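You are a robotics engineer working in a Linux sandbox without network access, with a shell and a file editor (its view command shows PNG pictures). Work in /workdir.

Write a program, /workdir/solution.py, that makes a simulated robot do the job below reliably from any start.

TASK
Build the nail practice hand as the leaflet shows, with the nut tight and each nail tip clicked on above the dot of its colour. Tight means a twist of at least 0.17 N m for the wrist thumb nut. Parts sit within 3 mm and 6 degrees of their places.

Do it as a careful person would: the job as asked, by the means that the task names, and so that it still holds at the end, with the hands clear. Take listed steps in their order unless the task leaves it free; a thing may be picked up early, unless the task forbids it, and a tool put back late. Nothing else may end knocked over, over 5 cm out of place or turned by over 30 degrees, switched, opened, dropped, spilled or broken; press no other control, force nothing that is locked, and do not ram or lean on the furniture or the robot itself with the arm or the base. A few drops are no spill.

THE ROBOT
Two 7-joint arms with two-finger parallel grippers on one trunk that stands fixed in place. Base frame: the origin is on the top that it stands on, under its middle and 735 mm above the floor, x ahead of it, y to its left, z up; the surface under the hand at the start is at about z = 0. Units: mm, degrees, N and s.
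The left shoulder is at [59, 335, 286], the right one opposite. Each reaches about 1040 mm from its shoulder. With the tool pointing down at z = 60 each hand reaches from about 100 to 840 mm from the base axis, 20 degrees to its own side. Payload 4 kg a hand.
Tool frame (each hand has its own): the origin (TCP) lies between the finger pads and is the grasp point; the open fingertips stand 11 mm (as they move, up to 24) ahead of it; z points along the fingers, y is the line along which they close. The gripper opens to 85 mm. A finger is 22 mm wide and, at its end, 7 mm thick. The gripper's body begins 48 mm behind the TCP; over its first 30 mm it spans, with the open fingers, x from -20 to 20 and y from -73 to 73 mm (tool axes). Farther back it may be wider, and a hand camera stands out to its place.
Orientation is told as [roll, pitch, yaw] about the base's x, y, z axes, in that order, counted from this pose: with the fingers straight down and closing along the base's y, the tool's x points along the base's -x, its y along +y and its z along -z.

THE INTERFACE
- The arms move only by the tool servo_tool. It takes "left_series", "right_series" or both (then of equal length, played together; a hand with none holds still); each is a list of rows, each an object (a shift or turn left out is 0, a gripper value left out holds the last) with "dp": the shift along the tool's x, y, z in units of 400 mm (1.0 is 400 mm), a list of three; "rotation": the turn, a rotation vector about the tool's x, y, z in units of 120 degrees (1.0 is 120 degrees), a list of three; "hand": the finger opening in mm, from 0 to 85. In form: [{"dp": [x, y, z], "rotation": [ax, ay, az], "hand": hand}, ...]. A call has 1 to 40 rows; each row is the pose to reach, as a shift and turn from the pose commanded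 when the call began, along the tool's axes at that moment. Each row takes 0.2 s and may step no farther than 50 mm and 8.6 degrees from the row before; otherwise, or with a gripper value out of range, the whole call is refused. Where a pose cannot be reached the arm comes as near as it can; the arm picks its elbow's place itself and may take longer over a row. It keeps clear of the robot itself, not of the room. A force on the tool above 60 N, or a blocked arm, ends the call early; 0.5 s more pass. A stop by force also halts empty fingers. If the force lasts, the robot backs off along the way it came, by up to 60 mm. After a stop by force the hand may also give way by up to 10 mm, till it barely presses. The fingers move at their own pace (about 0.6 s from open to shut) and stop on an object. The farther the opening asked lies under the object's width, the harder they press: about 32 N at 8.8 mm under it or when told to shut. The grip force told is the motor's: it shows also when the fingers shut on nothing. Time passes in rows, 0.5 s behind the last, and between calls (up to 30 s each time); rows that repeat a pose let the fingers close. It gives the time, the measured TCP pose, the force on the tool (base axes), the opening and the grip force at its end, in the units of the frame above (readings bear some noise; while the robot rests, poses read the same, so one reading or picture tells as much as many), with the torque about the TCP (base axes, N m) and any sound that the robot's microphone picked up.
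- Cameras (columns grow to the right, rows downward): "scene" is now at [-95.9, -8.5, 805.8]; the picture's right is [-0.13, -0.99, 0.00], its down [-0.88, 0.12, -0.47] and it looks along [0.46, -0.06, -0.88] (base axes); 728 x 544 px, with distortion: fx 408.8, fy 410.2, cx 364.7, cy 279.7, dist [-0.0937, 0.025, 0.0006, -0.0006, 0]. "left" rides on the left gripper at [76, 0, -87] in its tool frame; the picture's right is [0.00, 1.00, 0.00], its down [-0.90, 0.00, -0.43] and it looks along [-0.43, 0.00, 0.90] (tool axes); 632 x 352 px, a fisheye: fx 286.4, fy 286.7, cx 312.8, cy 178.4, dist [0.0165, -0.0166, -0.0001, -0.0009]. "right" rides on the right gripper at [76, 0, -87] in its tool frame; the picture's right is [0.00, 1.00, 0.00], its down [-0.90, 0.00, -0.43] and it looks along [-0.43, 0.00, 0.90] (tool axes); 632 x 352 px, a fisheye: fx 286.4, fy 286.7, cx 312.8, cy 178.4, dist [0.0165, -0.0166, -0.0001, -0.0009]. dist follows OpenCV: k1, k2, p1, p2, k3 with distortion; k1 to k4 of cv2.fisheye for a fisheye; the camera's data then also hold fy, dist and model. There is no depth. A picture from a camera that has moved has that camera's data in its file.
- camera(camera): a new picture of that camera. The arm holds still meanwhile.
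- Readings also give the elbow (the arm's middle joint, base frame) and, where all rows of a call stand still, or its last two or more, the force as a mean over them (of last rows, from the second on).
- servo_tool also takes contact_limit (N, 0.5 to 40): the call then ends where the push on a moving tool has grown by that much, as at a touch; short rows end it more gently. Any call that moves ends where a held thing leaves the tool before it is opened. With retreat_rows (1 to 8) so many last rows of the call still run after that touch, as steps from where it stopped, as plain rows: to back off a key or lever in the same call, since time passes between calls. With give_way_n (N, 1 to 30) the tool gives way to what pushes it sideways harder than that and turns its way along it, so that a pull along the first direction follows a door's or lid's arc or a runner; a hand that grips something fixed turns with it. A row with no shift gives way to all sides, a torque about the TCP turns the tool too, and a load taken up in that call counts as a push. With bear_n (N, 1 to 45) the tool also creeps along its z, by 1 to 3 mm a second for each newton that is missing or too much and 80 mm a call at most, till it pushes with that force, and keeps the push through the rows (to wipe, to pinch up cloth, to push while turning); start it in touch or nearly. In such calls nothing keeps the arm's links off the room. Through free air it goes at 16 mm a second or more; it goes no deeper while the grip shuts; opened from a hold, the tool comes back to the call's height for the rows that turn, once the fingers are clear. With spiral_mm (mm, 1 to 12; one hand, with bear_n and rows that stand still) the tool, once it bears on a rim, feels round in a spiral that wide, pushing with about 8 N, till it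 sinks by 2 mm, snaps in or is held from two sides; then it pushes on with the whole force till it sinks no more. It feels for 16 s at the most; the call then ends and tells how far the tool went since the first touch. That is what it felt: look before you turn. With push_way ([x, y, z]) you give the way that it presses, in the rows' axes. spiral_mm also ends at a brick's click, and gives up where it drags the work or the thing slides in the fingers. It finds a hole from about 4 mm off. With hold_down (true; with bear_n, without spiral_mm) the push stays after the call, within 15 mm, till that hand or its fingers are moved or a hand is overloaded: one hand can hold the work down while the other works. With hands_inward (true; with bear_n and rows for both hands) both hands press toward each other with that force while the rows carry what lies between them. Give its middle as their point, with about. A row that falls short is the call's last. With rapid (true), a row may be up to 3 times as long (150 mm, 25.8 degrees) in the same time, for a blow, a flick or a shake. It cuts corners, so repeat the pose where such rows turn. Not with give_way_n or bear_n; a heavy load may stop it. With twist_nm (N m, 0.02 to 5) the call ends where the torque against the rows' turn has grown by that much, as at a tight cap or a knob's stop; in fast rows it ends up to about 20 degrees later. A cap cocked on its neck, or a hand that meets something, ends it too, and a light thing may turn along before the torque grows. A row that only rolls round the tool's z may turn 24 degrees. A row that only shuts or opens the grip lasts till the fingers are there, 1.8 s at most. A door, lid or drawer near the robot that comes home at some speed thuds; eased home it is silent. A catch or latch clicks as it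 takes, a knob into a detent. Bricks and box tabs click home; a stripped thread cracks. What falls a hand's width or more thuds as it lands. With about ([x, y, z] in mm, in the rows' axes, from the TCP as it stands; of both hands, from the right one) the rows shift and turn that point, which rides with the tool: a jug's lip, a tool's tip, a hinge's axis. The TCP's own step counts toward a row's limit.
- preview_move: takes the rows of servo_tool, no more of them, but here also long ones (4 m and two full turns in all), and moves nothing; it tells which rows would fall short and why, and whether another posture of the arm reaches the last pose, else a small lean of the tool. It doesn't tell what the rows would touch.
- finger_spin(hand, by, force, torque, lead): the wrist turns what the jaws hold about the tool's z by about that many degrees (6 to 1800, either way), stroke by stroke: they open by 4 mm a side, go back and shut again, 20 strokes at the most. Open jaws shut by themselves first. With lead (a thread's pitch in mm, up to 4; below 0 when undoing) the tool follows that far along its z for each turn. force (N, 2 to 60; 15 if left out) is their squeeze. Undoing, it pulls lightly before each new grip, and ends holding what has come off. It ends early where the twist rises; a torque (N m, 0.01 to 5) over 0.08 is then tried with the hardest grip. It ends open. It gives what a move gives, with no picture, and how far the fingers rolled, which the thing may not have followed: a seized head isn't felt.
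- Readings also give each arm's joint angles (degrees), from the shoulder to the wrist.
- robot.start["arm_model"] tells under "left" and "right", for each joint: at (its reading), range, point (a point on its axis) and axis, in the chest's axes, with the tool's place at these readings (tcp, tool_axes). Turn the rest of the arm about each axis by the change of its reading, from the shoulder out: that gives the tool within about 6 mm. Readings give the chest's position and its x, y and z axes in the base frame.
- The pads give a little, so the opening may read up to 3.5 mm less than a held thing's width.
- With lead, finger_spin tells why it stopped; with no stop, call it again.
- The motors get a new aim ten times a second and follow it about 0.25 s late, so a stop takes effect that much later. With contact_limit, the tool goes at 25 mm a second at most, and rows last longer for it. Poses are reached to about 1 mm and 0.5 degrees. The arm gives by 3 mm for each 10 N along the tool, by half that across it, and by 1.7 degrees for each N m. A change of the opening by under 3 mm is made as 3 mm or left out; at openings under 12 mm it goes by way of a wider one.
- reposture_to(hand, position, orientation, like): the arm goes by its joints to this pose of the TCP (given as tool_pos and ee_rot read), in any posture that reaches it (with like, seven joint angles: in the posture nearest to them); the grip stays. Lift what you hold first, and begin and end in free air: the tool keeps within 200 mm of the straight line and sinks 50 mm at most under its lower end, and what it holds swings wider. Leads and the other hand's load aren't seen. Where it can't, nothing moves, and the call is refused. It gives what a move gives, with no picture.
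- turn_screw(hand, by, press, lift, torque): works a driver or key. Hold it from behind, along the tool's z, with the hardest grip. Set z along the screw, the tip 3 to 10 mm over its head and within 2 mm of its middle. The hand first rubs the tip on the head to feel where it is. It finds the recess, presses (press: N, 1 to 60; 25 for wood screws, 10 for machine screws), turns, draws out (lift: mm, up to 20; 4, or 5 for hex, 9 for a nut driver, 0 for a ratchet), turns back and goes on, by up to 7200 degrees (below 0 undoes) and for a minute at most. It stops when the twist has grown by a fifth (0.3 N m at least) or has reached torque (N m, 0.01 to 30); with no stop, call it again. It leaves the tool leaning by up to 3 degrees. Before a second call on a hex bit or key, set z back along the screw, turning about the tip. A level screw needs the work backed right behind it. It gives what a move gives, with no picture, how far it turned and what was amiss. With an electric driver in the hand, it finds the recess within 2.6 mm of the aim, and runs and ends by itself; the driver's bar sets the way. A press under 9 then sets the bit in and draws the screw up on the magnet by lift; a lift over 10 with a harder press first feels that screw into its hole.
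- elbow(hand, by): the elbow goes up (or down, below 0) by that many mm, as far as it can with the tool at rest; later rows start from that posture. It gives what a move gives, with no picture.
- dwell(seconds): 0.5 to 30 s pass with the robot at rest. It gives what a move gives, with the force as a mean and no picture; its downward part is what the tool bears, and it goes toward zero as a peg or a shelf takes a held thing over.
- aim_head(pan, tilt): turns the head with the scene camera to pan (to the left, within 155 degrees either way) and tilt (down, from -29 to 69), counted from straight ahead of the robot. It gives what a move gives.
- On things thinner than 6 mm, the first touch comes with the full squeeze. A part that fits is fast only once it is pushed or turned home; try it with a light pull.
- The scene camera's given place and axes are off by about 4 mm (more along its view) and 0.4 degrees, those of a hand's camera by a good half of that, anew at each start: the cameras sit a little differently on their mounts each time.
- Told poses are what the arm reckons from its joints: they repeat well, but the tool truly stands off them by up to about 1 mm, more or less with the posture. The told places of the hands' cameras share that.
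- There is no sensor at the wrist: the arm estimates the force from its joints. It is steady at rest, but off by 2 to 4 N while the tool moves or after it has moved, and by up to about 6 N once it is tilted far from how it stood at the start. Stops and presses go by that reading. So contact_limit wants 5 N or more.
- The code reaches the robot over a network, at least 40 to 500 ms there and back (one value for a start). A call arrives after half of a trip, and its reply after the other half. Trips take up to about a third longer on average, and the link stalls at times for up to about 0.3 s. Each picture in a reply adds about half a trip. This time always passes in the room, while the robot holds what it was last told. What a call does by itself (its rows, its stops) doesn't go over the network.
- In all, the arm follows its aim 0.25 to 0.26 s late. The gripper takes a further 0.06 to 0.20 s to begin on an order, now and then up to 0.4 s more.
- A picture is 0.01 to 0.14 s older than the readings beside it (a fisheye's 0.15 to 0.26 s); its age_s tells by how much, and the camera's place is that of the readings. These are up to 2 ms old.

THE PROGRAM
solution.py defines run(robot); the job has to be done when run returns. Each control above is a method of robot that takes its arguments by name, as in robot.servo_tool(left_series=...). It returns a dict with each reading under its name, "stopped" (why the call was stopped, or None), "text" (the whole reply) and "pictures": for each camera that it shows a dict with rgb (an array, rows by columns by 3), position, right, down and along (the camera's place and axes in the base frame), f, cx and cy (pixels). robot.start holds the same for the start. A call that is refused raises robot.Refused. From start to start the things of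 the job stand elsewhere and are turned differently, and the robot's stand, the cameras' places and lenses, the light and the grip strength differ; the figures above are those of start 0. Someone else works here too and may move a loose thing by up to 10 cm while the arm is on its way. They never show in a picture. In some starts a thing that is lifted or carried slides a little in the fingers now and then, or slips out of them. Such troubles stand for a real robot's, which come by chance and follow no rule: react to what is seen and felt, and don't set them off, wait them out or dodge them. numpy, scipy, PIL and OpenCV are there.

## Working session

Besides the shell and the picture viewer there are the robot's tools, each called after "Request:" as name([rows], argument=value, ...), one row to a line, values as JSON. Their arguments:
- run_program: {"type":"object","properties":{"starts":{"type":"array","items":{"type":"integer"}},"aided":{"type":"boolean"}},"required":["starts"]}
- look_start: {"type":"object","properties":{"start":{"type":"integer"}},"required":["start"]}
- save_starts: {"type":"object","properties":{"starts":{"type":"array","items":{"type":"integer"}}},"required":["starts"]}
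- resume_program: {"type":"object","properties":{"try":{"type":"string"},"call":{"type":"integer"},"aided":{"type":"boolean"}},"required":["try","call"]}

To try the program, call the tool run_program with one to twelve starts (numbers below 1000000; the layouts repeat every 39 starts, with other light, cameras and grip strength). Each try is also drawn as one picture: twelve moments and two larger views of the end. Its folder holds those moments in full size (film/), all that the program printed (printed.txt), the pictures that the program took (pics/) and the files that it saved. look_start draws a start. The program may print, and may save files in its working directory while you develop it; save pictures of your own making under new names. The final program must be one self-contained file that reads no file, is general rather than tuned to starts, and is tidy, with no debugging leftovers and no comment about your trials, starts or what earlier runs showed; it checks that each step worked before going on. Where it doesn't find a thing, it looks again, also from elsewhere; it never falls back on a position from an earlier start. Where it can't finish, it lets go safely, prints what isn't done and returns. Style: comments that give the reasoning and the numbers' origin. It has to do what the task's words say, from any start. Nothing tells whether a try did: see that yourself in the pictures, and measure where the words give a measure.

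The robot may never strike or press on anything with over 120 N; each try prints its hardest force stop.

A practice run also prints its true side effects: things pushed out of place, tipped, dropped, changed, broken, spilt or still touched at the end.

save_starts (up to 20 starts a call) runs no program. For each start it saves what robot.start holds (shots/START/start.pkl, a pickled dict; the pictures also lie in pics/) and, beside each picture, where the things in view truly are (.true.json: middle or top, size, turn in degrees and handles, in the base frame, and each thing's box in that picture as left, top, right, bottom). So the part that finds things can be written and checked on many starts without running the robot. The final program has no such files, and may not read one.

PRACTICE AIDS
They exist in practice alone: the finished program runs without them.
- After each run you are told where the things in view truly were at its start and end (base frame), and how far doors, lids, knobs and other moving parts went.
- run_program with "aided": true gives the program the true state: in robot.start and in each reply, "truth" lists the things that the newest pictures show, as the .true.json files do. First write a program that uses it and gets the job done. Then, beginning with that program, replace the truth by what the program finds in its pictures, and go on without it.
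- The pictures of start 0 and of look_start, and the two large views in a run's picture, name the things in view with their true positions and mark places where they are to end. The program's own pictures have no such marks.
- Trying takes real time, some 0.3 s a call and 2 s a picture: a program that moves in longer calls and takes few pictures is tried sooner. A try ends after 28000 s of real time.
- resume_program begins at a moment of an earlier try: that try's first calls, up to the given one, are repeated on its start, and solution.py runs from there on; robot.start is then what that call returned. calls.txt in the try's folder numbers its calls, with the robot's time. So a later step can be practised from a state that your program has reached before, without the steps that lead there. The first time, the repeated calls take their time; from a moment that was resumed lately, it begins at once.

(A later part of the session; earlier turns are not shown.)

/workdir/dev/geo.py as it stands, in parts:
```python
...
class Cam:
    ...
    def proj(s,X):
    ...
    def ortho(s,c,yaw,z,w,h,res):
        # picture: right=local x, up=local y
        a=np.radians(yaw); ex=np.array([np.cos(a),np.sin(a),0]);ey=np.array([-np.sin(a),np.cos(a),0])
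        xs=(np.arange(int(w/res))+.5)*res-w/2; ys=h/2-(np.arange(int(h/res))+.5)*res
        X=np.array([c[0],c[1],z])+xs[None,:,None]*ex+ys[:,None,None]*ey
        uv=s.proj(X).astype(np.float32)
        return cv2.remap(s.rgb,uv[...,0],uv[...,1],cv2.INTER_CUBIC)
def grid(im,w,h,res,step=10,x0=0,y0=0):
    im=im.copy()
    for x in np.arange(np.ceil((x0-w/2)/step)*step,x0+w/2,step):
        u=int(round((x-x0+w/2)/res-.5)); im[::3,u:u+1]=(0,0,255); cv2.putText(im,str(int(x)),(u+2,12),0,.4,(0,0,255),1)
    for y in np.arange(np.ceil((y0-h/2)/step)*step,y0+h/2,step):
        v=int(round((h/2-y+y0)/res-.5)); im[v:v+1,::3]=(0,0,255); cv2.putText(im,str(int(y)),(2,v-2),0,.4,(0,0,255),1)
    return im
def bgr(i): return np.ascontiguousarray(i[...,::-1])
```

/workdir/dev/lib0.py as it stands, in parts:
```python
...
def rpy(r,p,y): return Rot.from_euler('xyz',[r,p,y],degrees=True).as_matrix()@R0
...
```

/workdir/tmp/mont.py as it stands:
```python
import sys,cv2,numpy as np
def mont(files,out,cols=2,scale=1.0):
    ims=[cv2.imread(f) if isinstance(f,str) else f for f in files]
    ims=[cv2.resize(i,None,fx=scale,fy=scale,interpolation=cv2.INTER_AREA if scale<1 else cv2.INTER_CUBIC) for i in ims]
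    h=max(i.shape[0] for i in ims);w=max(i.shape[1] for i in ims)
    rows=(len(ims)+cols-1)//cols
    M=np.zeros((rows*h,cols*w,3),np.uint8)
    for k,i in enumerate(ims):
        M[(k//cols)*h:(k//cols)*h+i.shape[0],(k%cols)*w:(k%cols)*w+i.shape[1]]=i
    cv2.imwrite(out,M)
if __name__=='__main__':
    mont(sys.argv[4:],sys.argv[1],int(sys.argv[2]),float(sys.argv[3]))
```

Request:
run_program(starts=[1,0], aided=true)

```text
start 1: the program ran to its end; ended at 118 s after 76 calls; force stops 0; side effects: none; picture: runs/007_start1/film.png
truly, at the start (base frame, mm): practice hand rest middle [335.0, 223.0, 31.0], turned -87.0 degrees; palm piece middle [419.0, 439.0, 16.0], turned -93.0 degrees; practice thumb middle [402.0, -134.0, 12.0], turned -90.0 degrees; practice finger middle [411.0, 13.0, 12.0], turned -90.0 degrees; practice long finger middle [418.0, -85.0, 12.0], turned -90.0 degrees; practice finger middle [390.0, -197.0, 12.0], turned -72.0 degrees; practice little finger middle [404.0, -36.0, 12.0], turned -90.0 degrees; hand back piece middle [425.0, 569.0, 10.0], turned -93.0 degrees; red nail tip middle [294.0, -15.0, 8.0], turned 106.0 degrees; white nail tip middle [247.0, -231.0, 4.0], turned 59.0 degrees; pink nail tip middle [281.0, -85.0, 8.0], turned -10.0 degrees; purple nail tip middle [232.0, 34.0, 4.0], turned 27.0 degrees; teal nail tip middle [310.0, -258.0, 4.0], turned 178.0 degrees; wrist thumb nut middle [318.0, 626.0, 11.0], turned 116.0 degrees; practice hand leaflet middle [652.0, 290.0, 133.0], turned -91.0 degrees; finger parts tray middle [385.0, -85.0, 5.0], turned -90.0 degrees
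truly, at the end (base frame, mm): practice hand rest middle [335.0, 223.0, 31.0], turned -87.0 degrees; palm piece middle [419.0, 439.0, 16.0], turned -93.0 degrees; practice thumb middle [450.0, -132.0, 12.0], turned -90.0 degrees; practice finger middle [411.0, 13.0, 12.0], turned -90.0 degrees; practice long finger middle [418.0, -86.0, 12.0], turned -90.0 degrees; practice finger middle [390.0, -197.0, 12.0], turned -72.0 degrees; practice little finger middle [404.0, -36.0, 12.0], turned -90.0 degrees; hand back piece middle [425.0, 569.0, 10.0], turned -93.0 degrees; red nail tip middle [295.0, -15.0, 8.0], turned 106.0 degrees; white nail tip middle [247.0, -231.0, 4.0], turned 59.0 degrees; pink nail tip middle [281.0, -85.0, 8.0], turned -10.0 degrees; purple nail tip middle [232.0, 34.0, 4.0], turned 27.0 degrees; teal nail tip middle [310.0, -258.0, 4.0], turned 178.0 degrees; wrist thumb nut middle [318.0, 626.0, 11.0], turned 116.0 degrees; finger parts tray middle [386.0, -85.0, 5.0], turned -90.0 degrees; practice hand leaflet middle [652.0, 290.0, 133.0], turned -91.0 degrees
go right [294. -15. 100.] [ 33.  31. -29. 114.  22.  41. 121.] [32.0, 31.9, -29.9, 112.9, 23.7, 41.3, 119.6] [293.8, -15.2, 100.0] [-0.1, 0.0, 15.8] 3.3 None
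red nail tip 14.5 29.1
go left [400 300 330] [ -39.   51.  -19.   88.  -41.  115. -129.] [-39.1, 51.3, -19.0, 87.3, -41.0, 115.0, -128.8] [399.9, 299.9, 329.9] [-89.9, 0.1, -25.0] 14.9 None
go right [418. -85. 100.] [ 16.  34. -26. 106.  21.  45. 126.] [16.8, 35.0, -25.7, 105.1, 20.8, 44.6, 126.7] [418.5, -84.8, 100.3] [0.0, 0.0, 0.0] 1.7 None
practice long finger 17.5 29.1
go right [ 402. -134.  100.] [  9.  31. -29. 113.  22.  41. 129.] [9.7, 31.7, -27.9, 112.6, 22.0, 41.1, 129.2] [401.8, -134.5, 100.1] [-0.1, 0.1, 0.1] 1.6 None
practice thumb 21.5 29.2
STOP right stopped in row 8 (right hand): the held thing left the tool; the commanded pose is now the measured one [ 402. -134.   30.] [ 401.8 -134.1   30. ]

start 0: the program ran to its end; ended at 34 s after 28 calls; force stops 0; side effects: none; picture: runs/007_start0/film.png
truly, at the start (base frame, mm): practice hand rest middle [547.0, 73.0, 31.0], turned -86.0 degrees; palm piece middle [790.0, -15.0, 16.0], turned 170.0 degrees; practice thumb middle [301.0, 24.0, 12.0], turned 91.0 degrees; practice finger middle [373.0, -43.0, 12.0], turned 169.0 degrees; practice long finger middle [265.0, -68.0, 12.0], turned -180.0 degrees; practice finger middle [190.0, -102.0, 12.0], turned 92.0 degrees; practice little finger middle [314.0, -54.0, 12.0], turned 180.0 degrees; hand back piece middle [924.0, -53.0, 10.0], turned 19.0 degrees; red nail tip middle [378.0, 30.0, 8.0], turned 172.0 degrees; white nail tip middle [377.0, 115.0, 4.0], turned -143.0 degrees; pink nail tip middle [164.0, 57.0, 8.0], turned 152.0 degrees; purple nail tip middle [104.0, 101.0, 4.0], turned -108.0 degrees; teal nail tip middle [91.0, 27.0, 4.0], turned -79.0 degrees; wrist thumb nut middle [798.0, 84.0, 11.0],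 turned -77.0 degrees; practice hand leaflet middle [499.0, -314.0, 133.0], turned 178.0 degrees; finger parts tray middle [265.0, -35.0, 5.0], turned -180.0 degrees
truly, at the end (base frame, mm): practice hand rest middle [547.0, 73.0, 31.0], turned -86.0 degrees; palm piece middle [776.0, -7.0, 16.0], turned 169.0 degrees; practice thumb middle [301.0, 24.0, 12.0], turned 91.0 degrees; practice finger middle [373.0, -43.0, 12.0], turned 169.0 degrees; practice long finger middle [265.0, -68.0, 12.0], turned -180.0 degrees; practice finger middle [190.0, -102.0, 12.0], turned 92.0 degrees; practice little finger middle [314.0, -54.0, 12.0], turned 180.0 degrees; hand back piece middle [922.0, -21.0, 10.0], turned 19.0 degrees; red nail tip middle [378.0, 30.0, 8.0], turned 172.0 degrees; white nail tip middle [377.0, 115.0, 4.0], turned -143.0 degrees; pink nail tip middle [164.0, 57.0, 8.0], turned 152.0 degrees; purple nail tip middle [104.0, 101.0, 4.0], turned -108.0 degrees; teal nail tip middle [91.0, 27.0, 4.0], turned -79.0 degrees; wrist thumb nut middle [798.0, 84.0, 11.0], turned -77.0 degrees; palm parts tray middle [861.0, 5.0, 5.0], turned 170.0 degrees; hand cream tube middle [290.0, -590.0, 252.0], turned 180.0 degrees
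go right [ 300 -335  350] [-101.   23. -128.  107.   18.   88.  150.] [-93.0, 25.4, -120.9, 105.9, 21.4, 88.0, 148.8] [300.1, -334.7, 349.8] [0.2, 0.2, 0.2] 5.0 None
[ 0.69259286 -0.32732128 -0.64278761] [ 0.58115441 -0.27465517  0.76604444]
go left [712.   7. 181.] [ 13.  42. -22.  96. -61. -15.  69.] [12.8, 42.9, -22.2, 95.2, -59.6, -14.7, 67.9] [711.9, 6.9, 180.5] [-0.1, 50.0, 154.5] 5.2 None
STOP left stopped in row 8 (left hand): the force on the tool changed by as much as was asked; the commanded pose now lies on the row's line, as far along as the tool got [780.9 -25.7  42.8] [781.5 -25.4  50.5]
[781.5, -25.4, 50.5] [780.94787779 -25.72194225  50.76065257] [-2.0, 2.0, 2.2]
[781.7, -25.5, 50.5] [-1.8, 1.9, 3.4]
[777.0, -23.7, 50.5] [-1.6, -0.6, 4.7] [786.0, -14.0, 16.0] 170.0 {'name': 'palm parts tray', 'centre': [861.0, 5.0, 5.0], 'size': [280.0, 240.0, 9.0], 'yaw': 170.0, 'tilt': 0, 'foot_top_z': [0.0, 9.0]}
[771.9, -20.7, 50.3] [-2.7, -0.5, 3.3] [782.0, -11.0, 16.0] 169.0 {'name': 'palm parts tray', 'centre': [861.0, 5.0, 5.0], 'size': [280.0, 240.0, 9.0], 'yaw': 170.0, 'tilt': 0, 'foot_top_z': [0.0, 9.0]}
[766.9, -17.8, 50.5] [-1.3, -0.5, 3.7] [777.0, -8.0, 16.0] 169.0 {'name': 'palm parts tray', 'centre': [861.0, 5.0, 5.0], 'size': [280.0, 240.0, 9.0], 'yaw': 170.0, 'tilt': 0, 'foot_top_z': [0.0, 9.0]}
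[ 0.70032076 -0.31044311 -0.64278761] [ 0.58763889 -0.2604927   0.76604444]
STOP left stopped in row 8 (left hand): the force on the tool changed by as much as was asked; the commanded pose now lies on the row's line, as far along as the tool got [914.8 -48.9  30.8] [915.  -49.4  38.7]
[915.0, -49.4, 38.7] [914.8468749  -48.9425383   38.76065257] [-2.8, -0.1, 2.9]
[915.1, -49.5, 38.7] [-2.9, -0.1, 4.2]
[915.1, -38.1, 38.5] [-1.7, 0.1, 4.1] [924.0, -42.0, 10.0] 19.0 {'name': 'palm parts tray', 'centre': [861.0, 5.0, 5.0], 'size': [280.0, 240.0, 9.0], 'yaw': 170.0, 'tilt': 0, 'foot_top_z': [0.0, 9.0]}
[914.2, -29.0, 38.4] [-2.6, 0.4, 3.7] [924.0, -33.0, 10.0] 19.0 {'name': 'palm parts tray', 'centre': [861.0, 5.0, 5.0], 'size': [280.0, 240.0, 9.0], 'yaw': 170.0, 'tilt': 0, 'foot_top_z': [0.0, 9.0]}
[914.6, -19.0, 38.2] [-2.4, 0.2, 4.6] [924.0, -23.0, 10.0] 19.0 {'name': 'palm parts tray', 'centre': [861.0, 5.0, 5.0], 'size': [280.0, 240.0, 9.0], 'yaw': 170.0, 'tilt': 0, 'foot_top_z': [0.0, 9.0]}
```

```bash
cd /workdir
python3 -c "
import sys;sys.path.insert(0,'dev')
from geo import *
L=pickle.load(open('runs/007_start1/log.pkl','rb'))
print([(i,l[1]) for i,l in enumerate(L)])
mont([bgr(L[i][3]['rgb'][60:340,150:480]) for i in (2,4,5,6,12,13,14,15,20,21,22,23)],'tmp/m1.png',4,1.5)
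"
```

```text
[(0, 'pre'), (1, 'pre'), (2, 'pre2'), (3, 'grip'), (4, 'lift'), (5, 'under'), (6, 'under'), (7, 'back'), (8, 'pre'), (9, 'pre'), (10, 'pre2'), (11, 'grip'), (12, 'lift'), (13, 'under'), (14, 'under'), (15, 'back'), (16, 'pre'), (17, 'pre'), (18, 'pre2'), (19, 'grip'), (20, 'lift'), (21, 'under'), (22, 'under'), (23, 'back')]
```

View /workdir/tmp/m1.png

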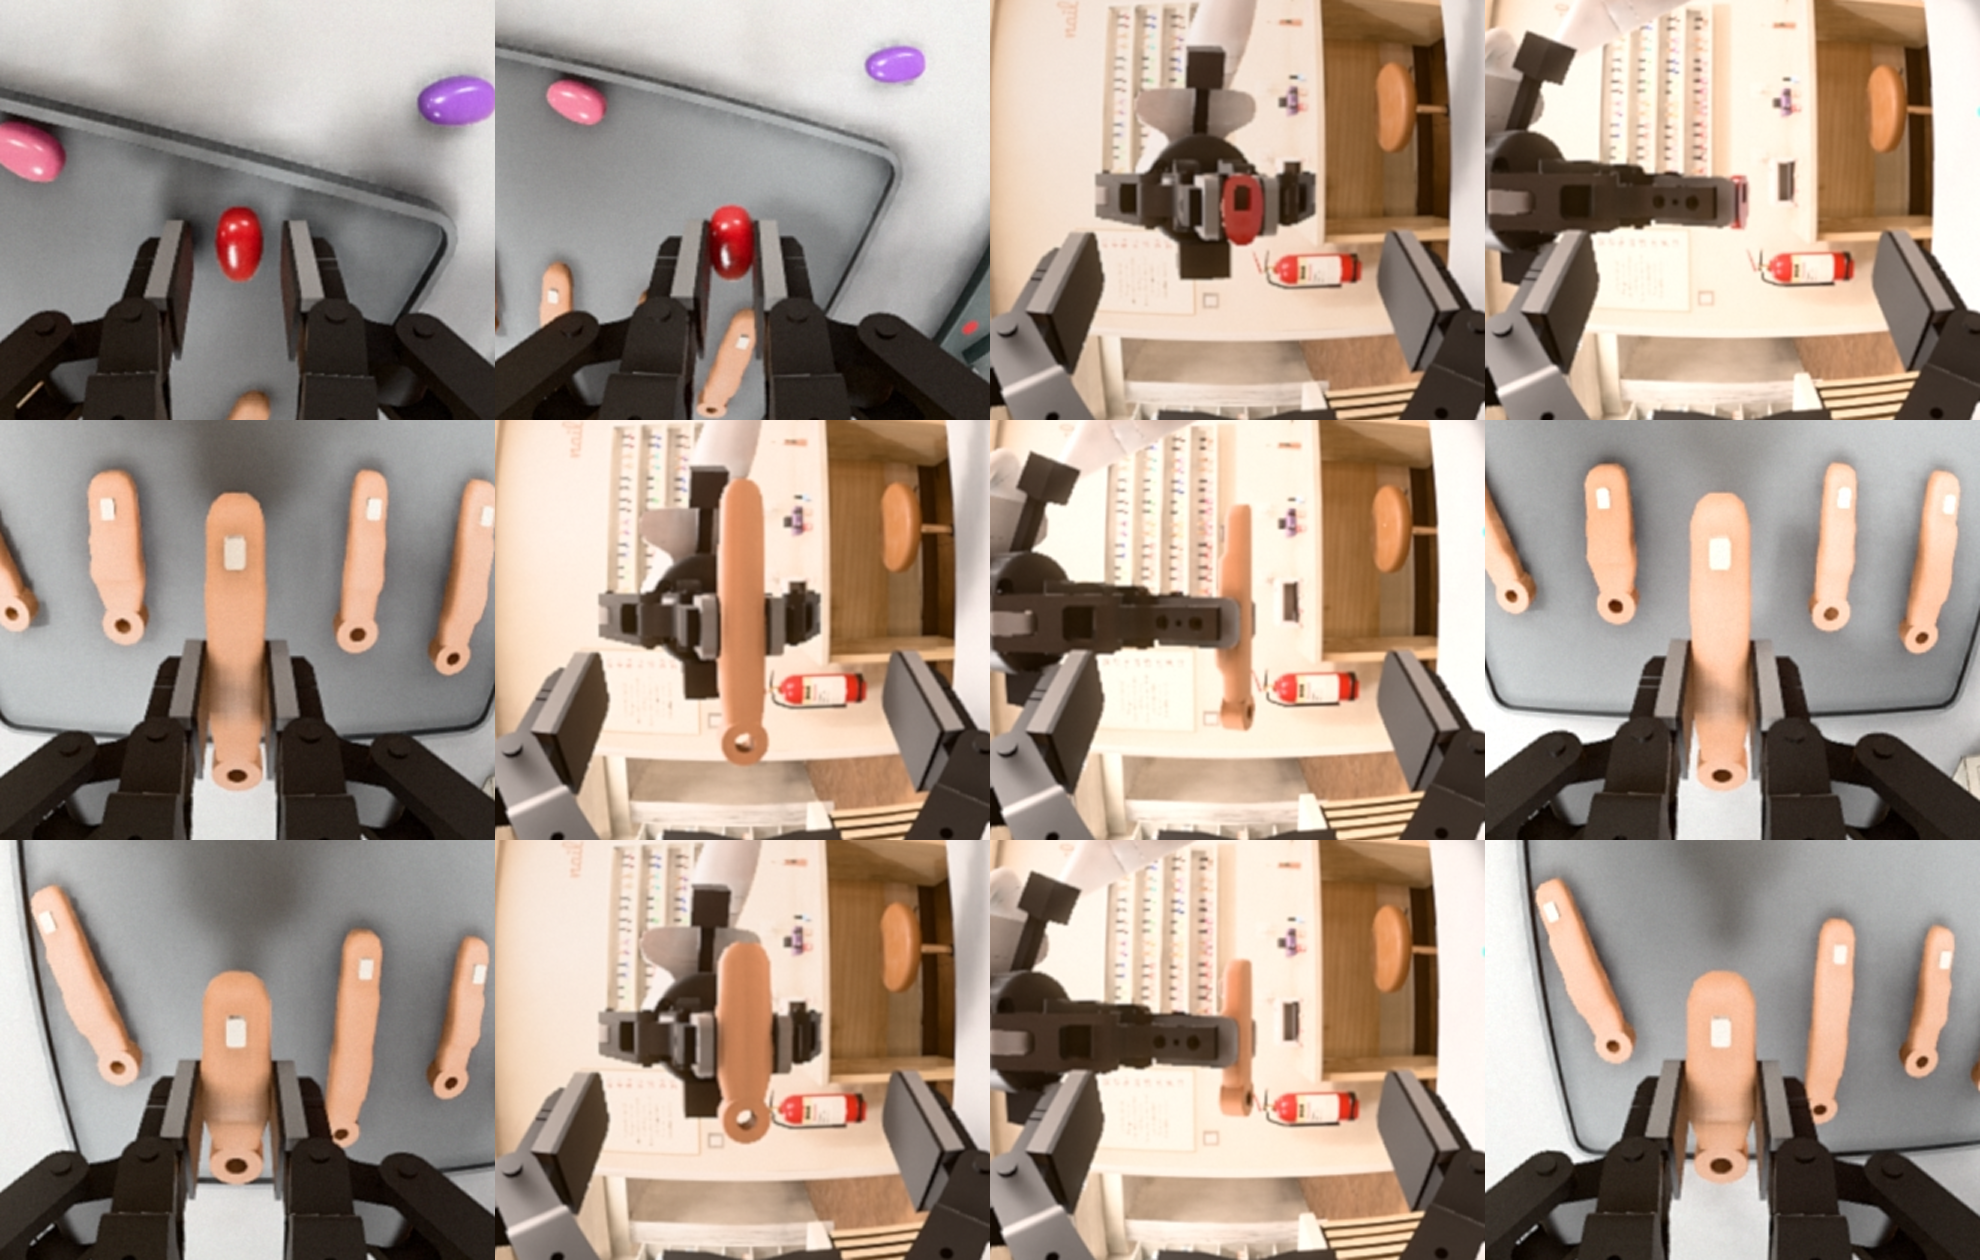

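```bash
cd /workdir; cat > dev/v2.py <<'E'
import sys;sys.path.insert(0,'dev')
from geo import *
exec(open('dev/lib0.py').read())
np.set_printoptions(precision=2,suppress=True,linewidth=160)
L=pickle.load(open('runs/007_start1/log.pkl','rb'))
cal=np.load('tmp/calL.npy')[:6]
def plane(c,o,ex,ey,w,h,res):
    xs=(np.arange(int(w/res))+.5)*res-w/2; ys=h/2-(np.arange(int(h/res))+.5)*res
    uv=c.proj(o+xs[None,:,None]*ex+ys[:,None,None]*ey).astype(np.float32)
    return cv2.remap(c.rgb,uv[...,0],uv[...,1],cv2.INTER_CUBIC)
def enh(im,g=.6): return (255*(im/255.)**g).astype(np.uint8)
ims=[]
for i,w in ((5,40),(6,40),(13,120),(14,120),(21,120),(22,120)):
    r=L[i][2];p=np.array(r['right_tool_pos']);R=rpy(*r['right_ee_rot']);c=Cam(L[i][3],cal)
    o=p+25.4*R[:,2]
    res=w/900;h=30
    if i in(5,13,21): im=plane(c,o,R[:,0],R[:,1],w,h,res)
    else: im=plane(c,o-5*R[:,2],R[:,0],-R[:,2],w,h,res)
    ims.append(grid(bgr(enh(im) if w==40 else im),w,h,res,5 if w==40 else 10,0,0 if i in(5,13,21) else 5))
mont(ims[:2],'tmp/a.png',2,1);mont(ims[2:],'tmp/b.png',2,1)
a=cv2.imread('tmp/a.png');b=cv2.imread('tmp/b.png');cv2.imwrite('tmp/m1.png',np.vstack([a,b]))
E
python3 dev/v2.py
```

```text
Traceback (most recent call last):
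  File "/workdir/dev/v2.py", line 14, in <module>
    r=L[i][2];p=np.array(r['right_tool_pos']);R=rpy(*r['right_ee_rot']);c=Cam(L[i][3],cal)
                         ~^^^^^^^^^^^^^^^^^^
KeyError: 'right_tool_pos'
```

View /workdir/tmp/m1.png

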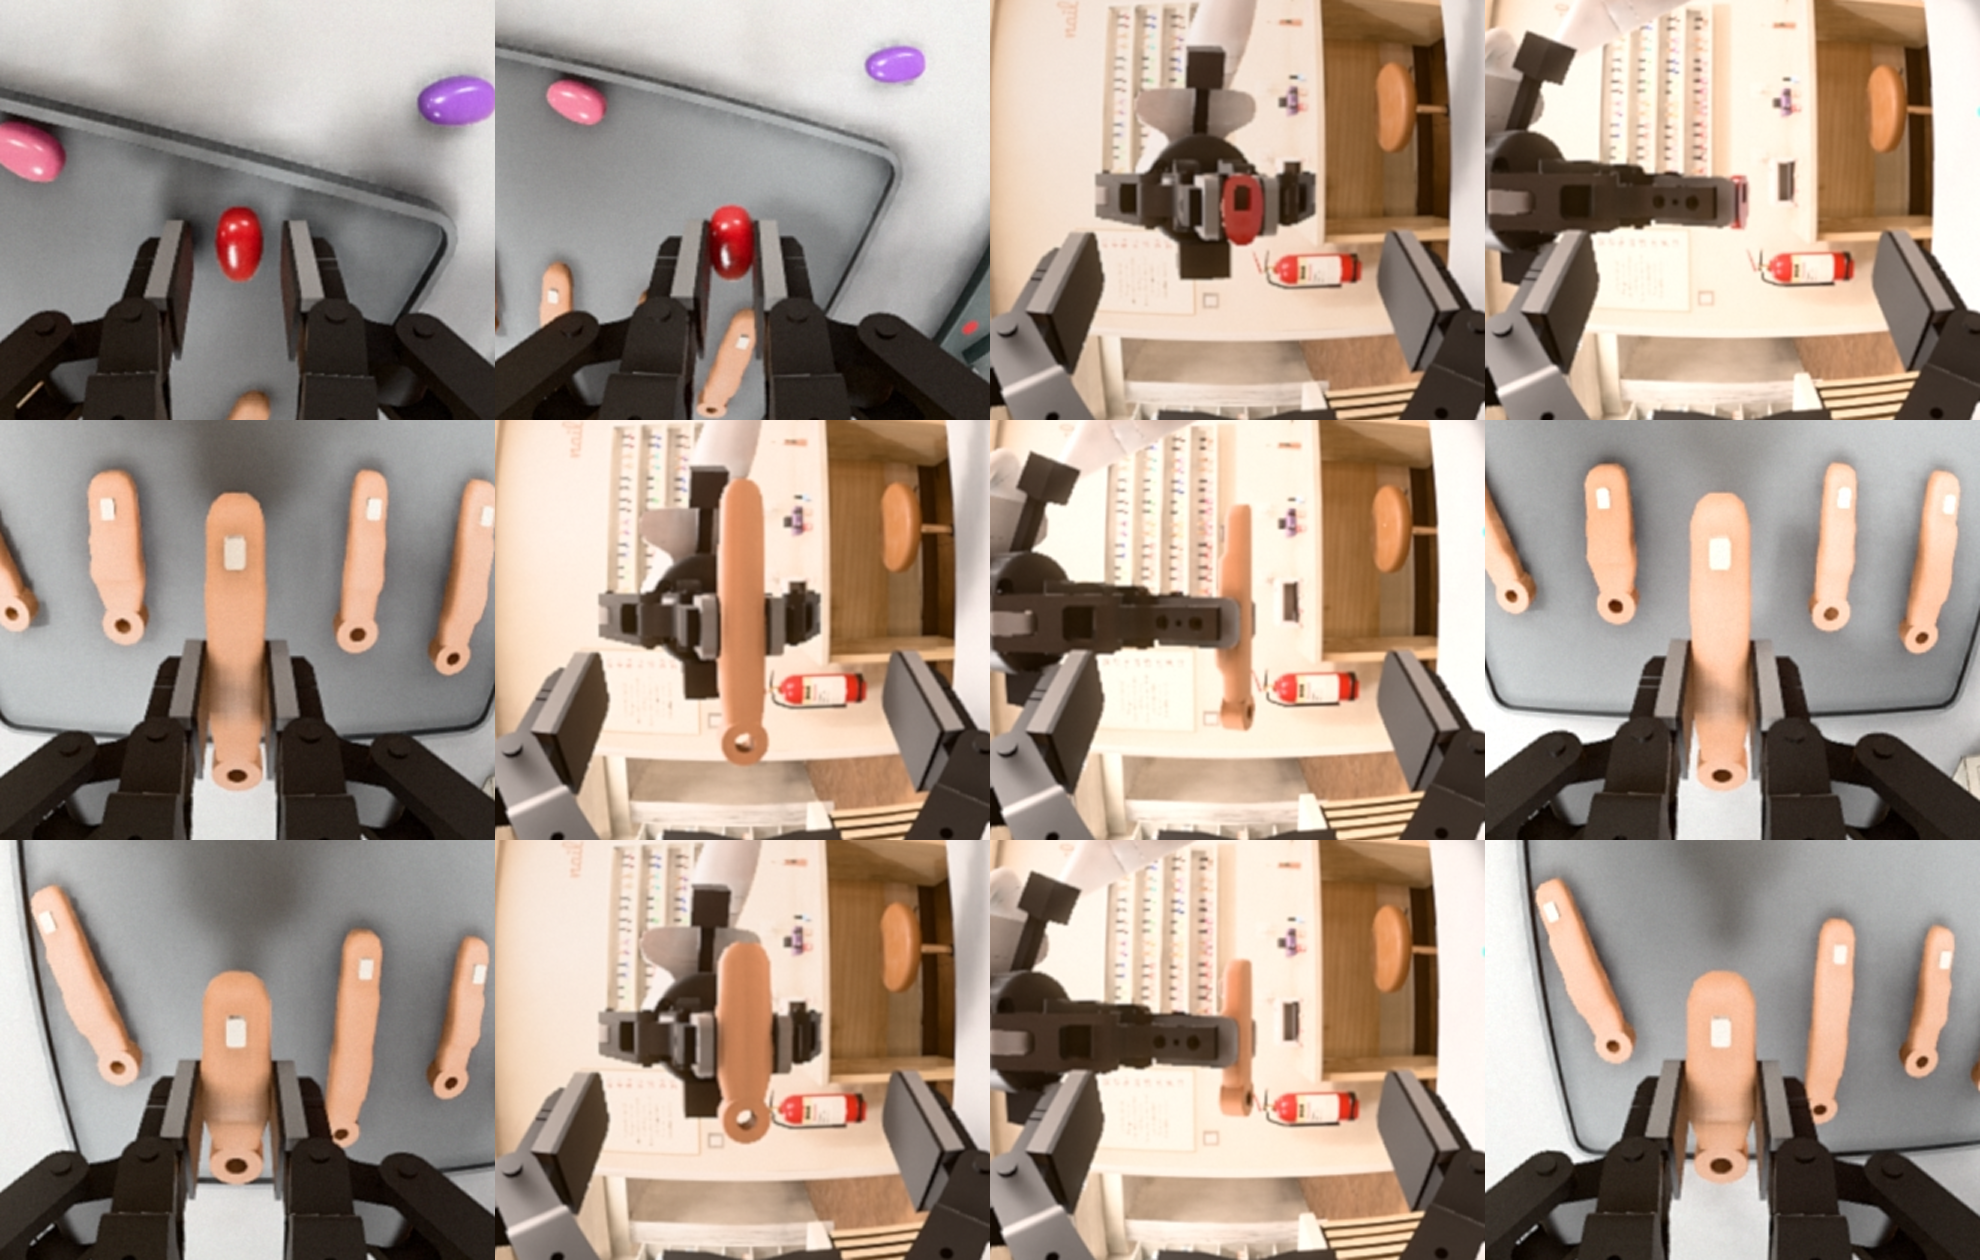

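```bash
cd /workdir; sed -i "s/r=L\[i\]\[2\];p=np.array(r\['right_tool_pos'\]);R=rpy(\*r\['right_ee_rot'\]);/R=rpy(80 if i in(5,13,21) else 20,0,0);p=np.array([400,20,323.])-20*R[:,2];/" dev/v2.py; python3 dev/v2.py && echo ok
```

```text
ok
```

View /workdir/tmp/m1.png

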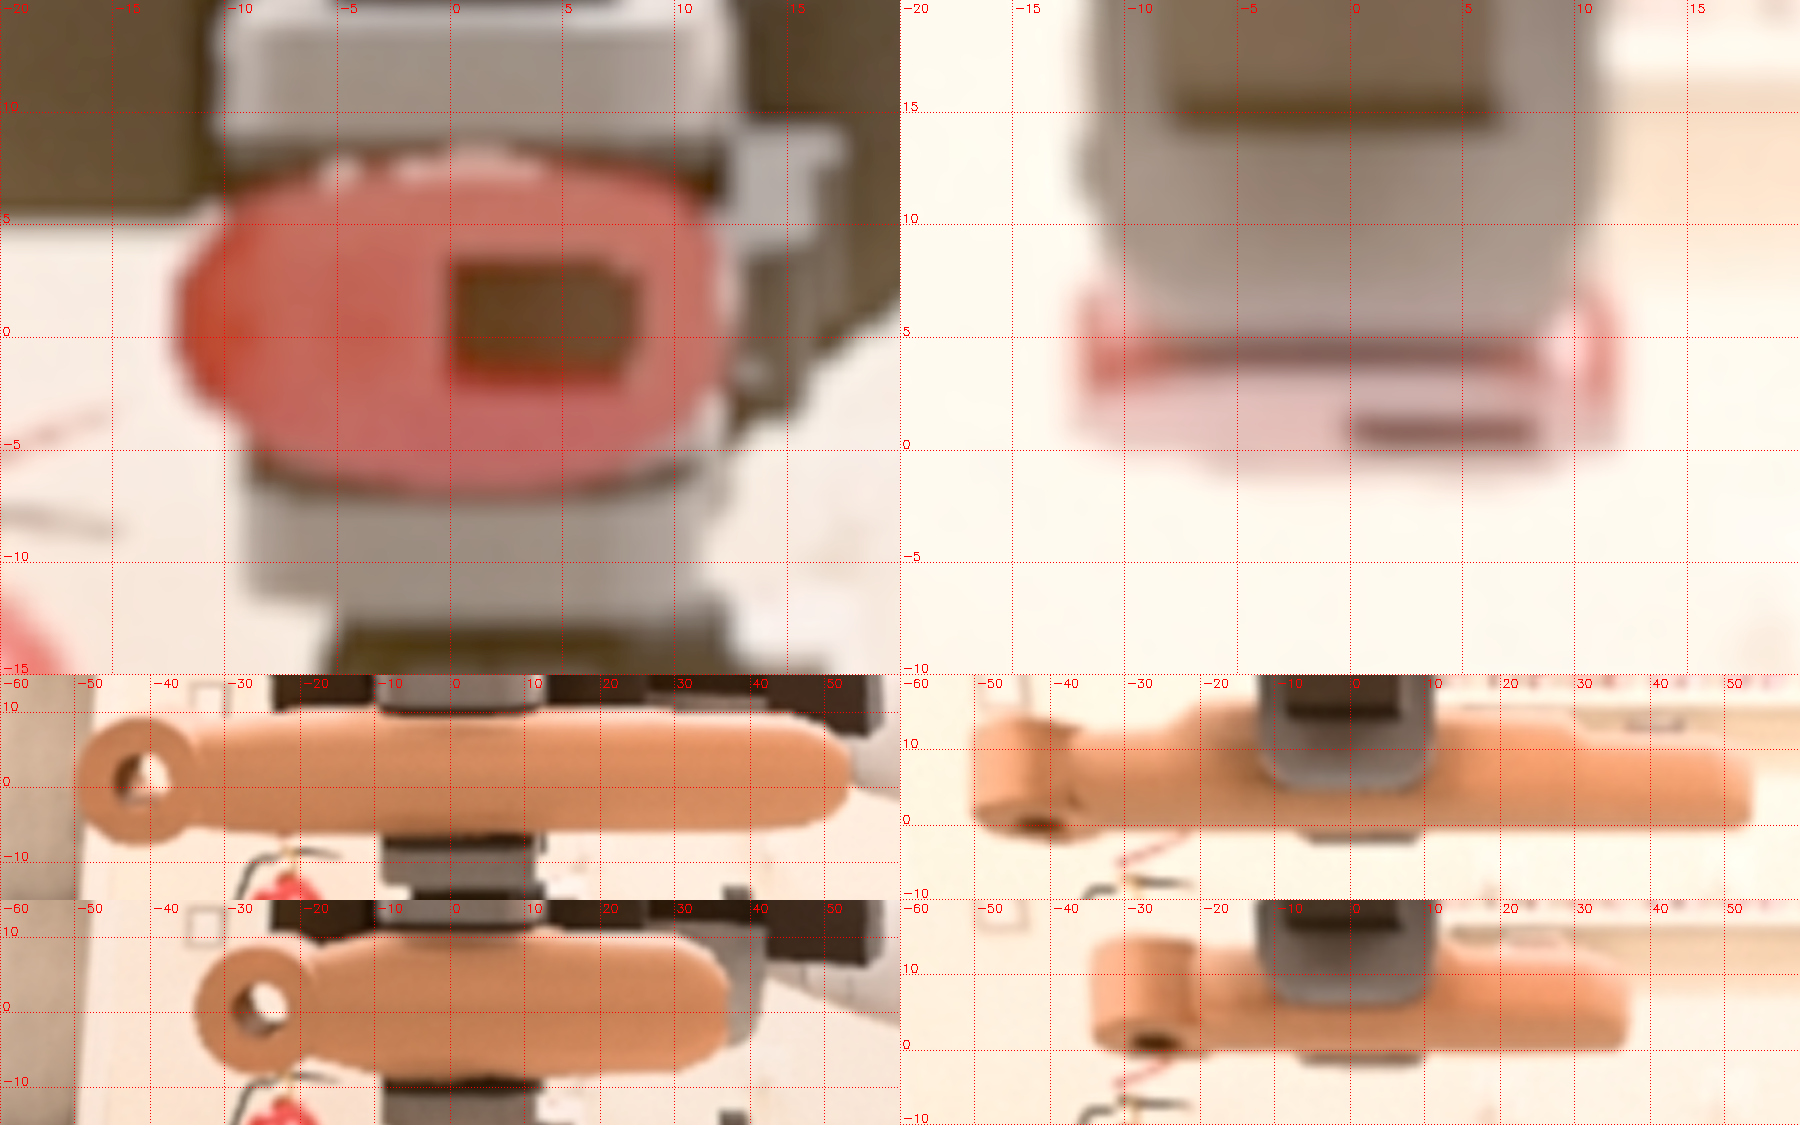

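```bash
cd /workdir
cat > dev/v3.py <<'E'
exec(open('dev/v2.py').read().split('ims=[]')[0])
ims=[]
for i,hh in ((21,0),(22,1)):
    R=rpy(80 if hh==0 else 20,0,0);p=np.array([400,20,323.])-20*R[:,2];c=Cam(L[i][3],cal)
    if hh==0: im=plane(c,p-70*R[:,2]+R[:,0]*20,R[:,0],R[:,1],220,220,.4);ims.append(grid(bgr(enh(im)),220,220,.4,20,20,0))
    else: im=plane(c,p-80*R[:,2]+R[:,0]*20,R[:,0],-R[:,2],220,220,.4);ims.append(grid(bgr(enh(im)),220,220,.4,20,20,80))
L6=pickle.load(open('runs/006_start1/log.pkl','rb'))
for i,yaw in ((5,82),(6,45)):
    c=Cam(L6[i][3]);ex=rz_=np.array([np.cos(np.radians(yaw)),np.sin(np.radians(yaw)),0])
    if i==6: ex=np.array([1.,0,0]);o=np.array([0,-15,100.])
    else: ex=np.array([0,1.,0]);o=np.array([45,0,100.])
    ims.append(grid(bgr(enh(plane(c,o,ex,np.array([0,0,1.]),220,220,.4))),220,220,.4,20,0,100))
st=pickle.load(open('shots/1/start.pkl','rb'))
c=Cam(L6[5][3]);c2=Cam(st['pictures']['scene'])
def tri(cs,uvs):
    A=np.zeros((3,3));b=np.zeros(3)
    for c,uv in zip(cs,uvs):
        r=c.ray(np.array(uv,float));M=np.eye(3)-np.outer(r,r);A+=M;b+=M@c.c
    return np.linalg.solve(A,b)
def ray2(c,uv):
    x=(uv[0]-c.cx)/c.fx;y=(uv[1]-c.cy)/c.fy;g=1+c.k[0]*(x*x+y*y);r=c.R@[x/g,y/g,1];return r/np.linalg.norm(r)
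c2.ray=lambda uv:ray2(c2,uv)
print('bracket top corners',tri([c,c2],[(283,157),(373,364)]),tri([c,c2],[(335,157),(404,365)]))
print('leaflet corners from scene at z=0',[ (c2.c+ray2(c2,uv)*(0-c2.c[2])/ray2(c2,uv)[2]) for uv in ((230,168),(386,187))],'top',[ (c2.c+ray2(c2,uv)*(265-c2.c[2])/ray2(c2,uv)[2]) for uv in ((221,37),(402,50))])
mont(ims,'tmp/m1.png',4,.85)
E
python3 dev/v3.py && echo ok
```

```text
bracket top corners [ 73.02  26.61 105.72] [ 79.77 -27.09 111.14]
leaflet corners from scene at z=0 [array([549.96, 497.13,  -0.  ]), array([557.13,  73.67,   0.  ])] top [array([717.76, 499.56, 265.  ]), array([732.22,  76.77, 265.  ])]
ok
```

View /workdir/tmp/m1.png

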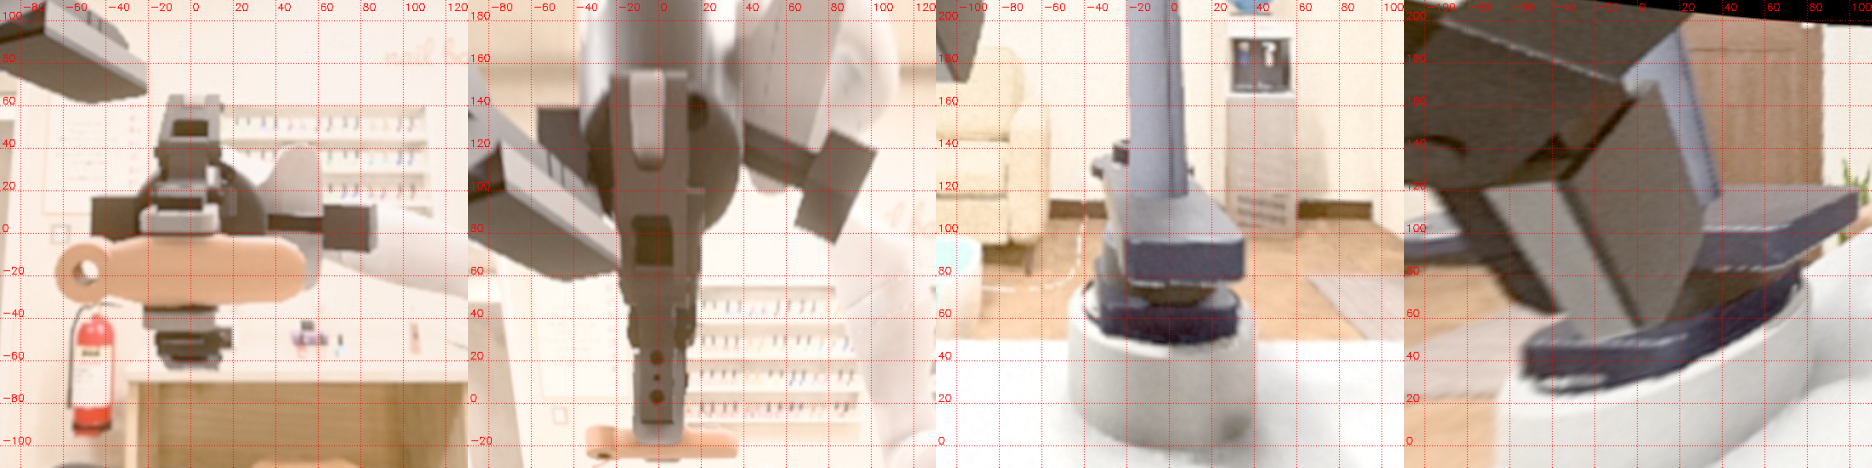

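```bash
cd /workdir
python3 -c "
import sys;sys.path.insert(0,'dev')
from geo import *
ims=[]
for s in (1,20,18):
    c=Cam(pickle.load(open(f'shots/{s}/start.pkl','rb'))['pictures']['scene'])
    im=bgr(c.ortho((550,200),0,0,1300,1500,2.2)); ims.append(grid(im,1300,1500,2.2,200,550,200))
mont(ims,'tmp/m1.png',3,1)
"
```

```text
(no output)
```

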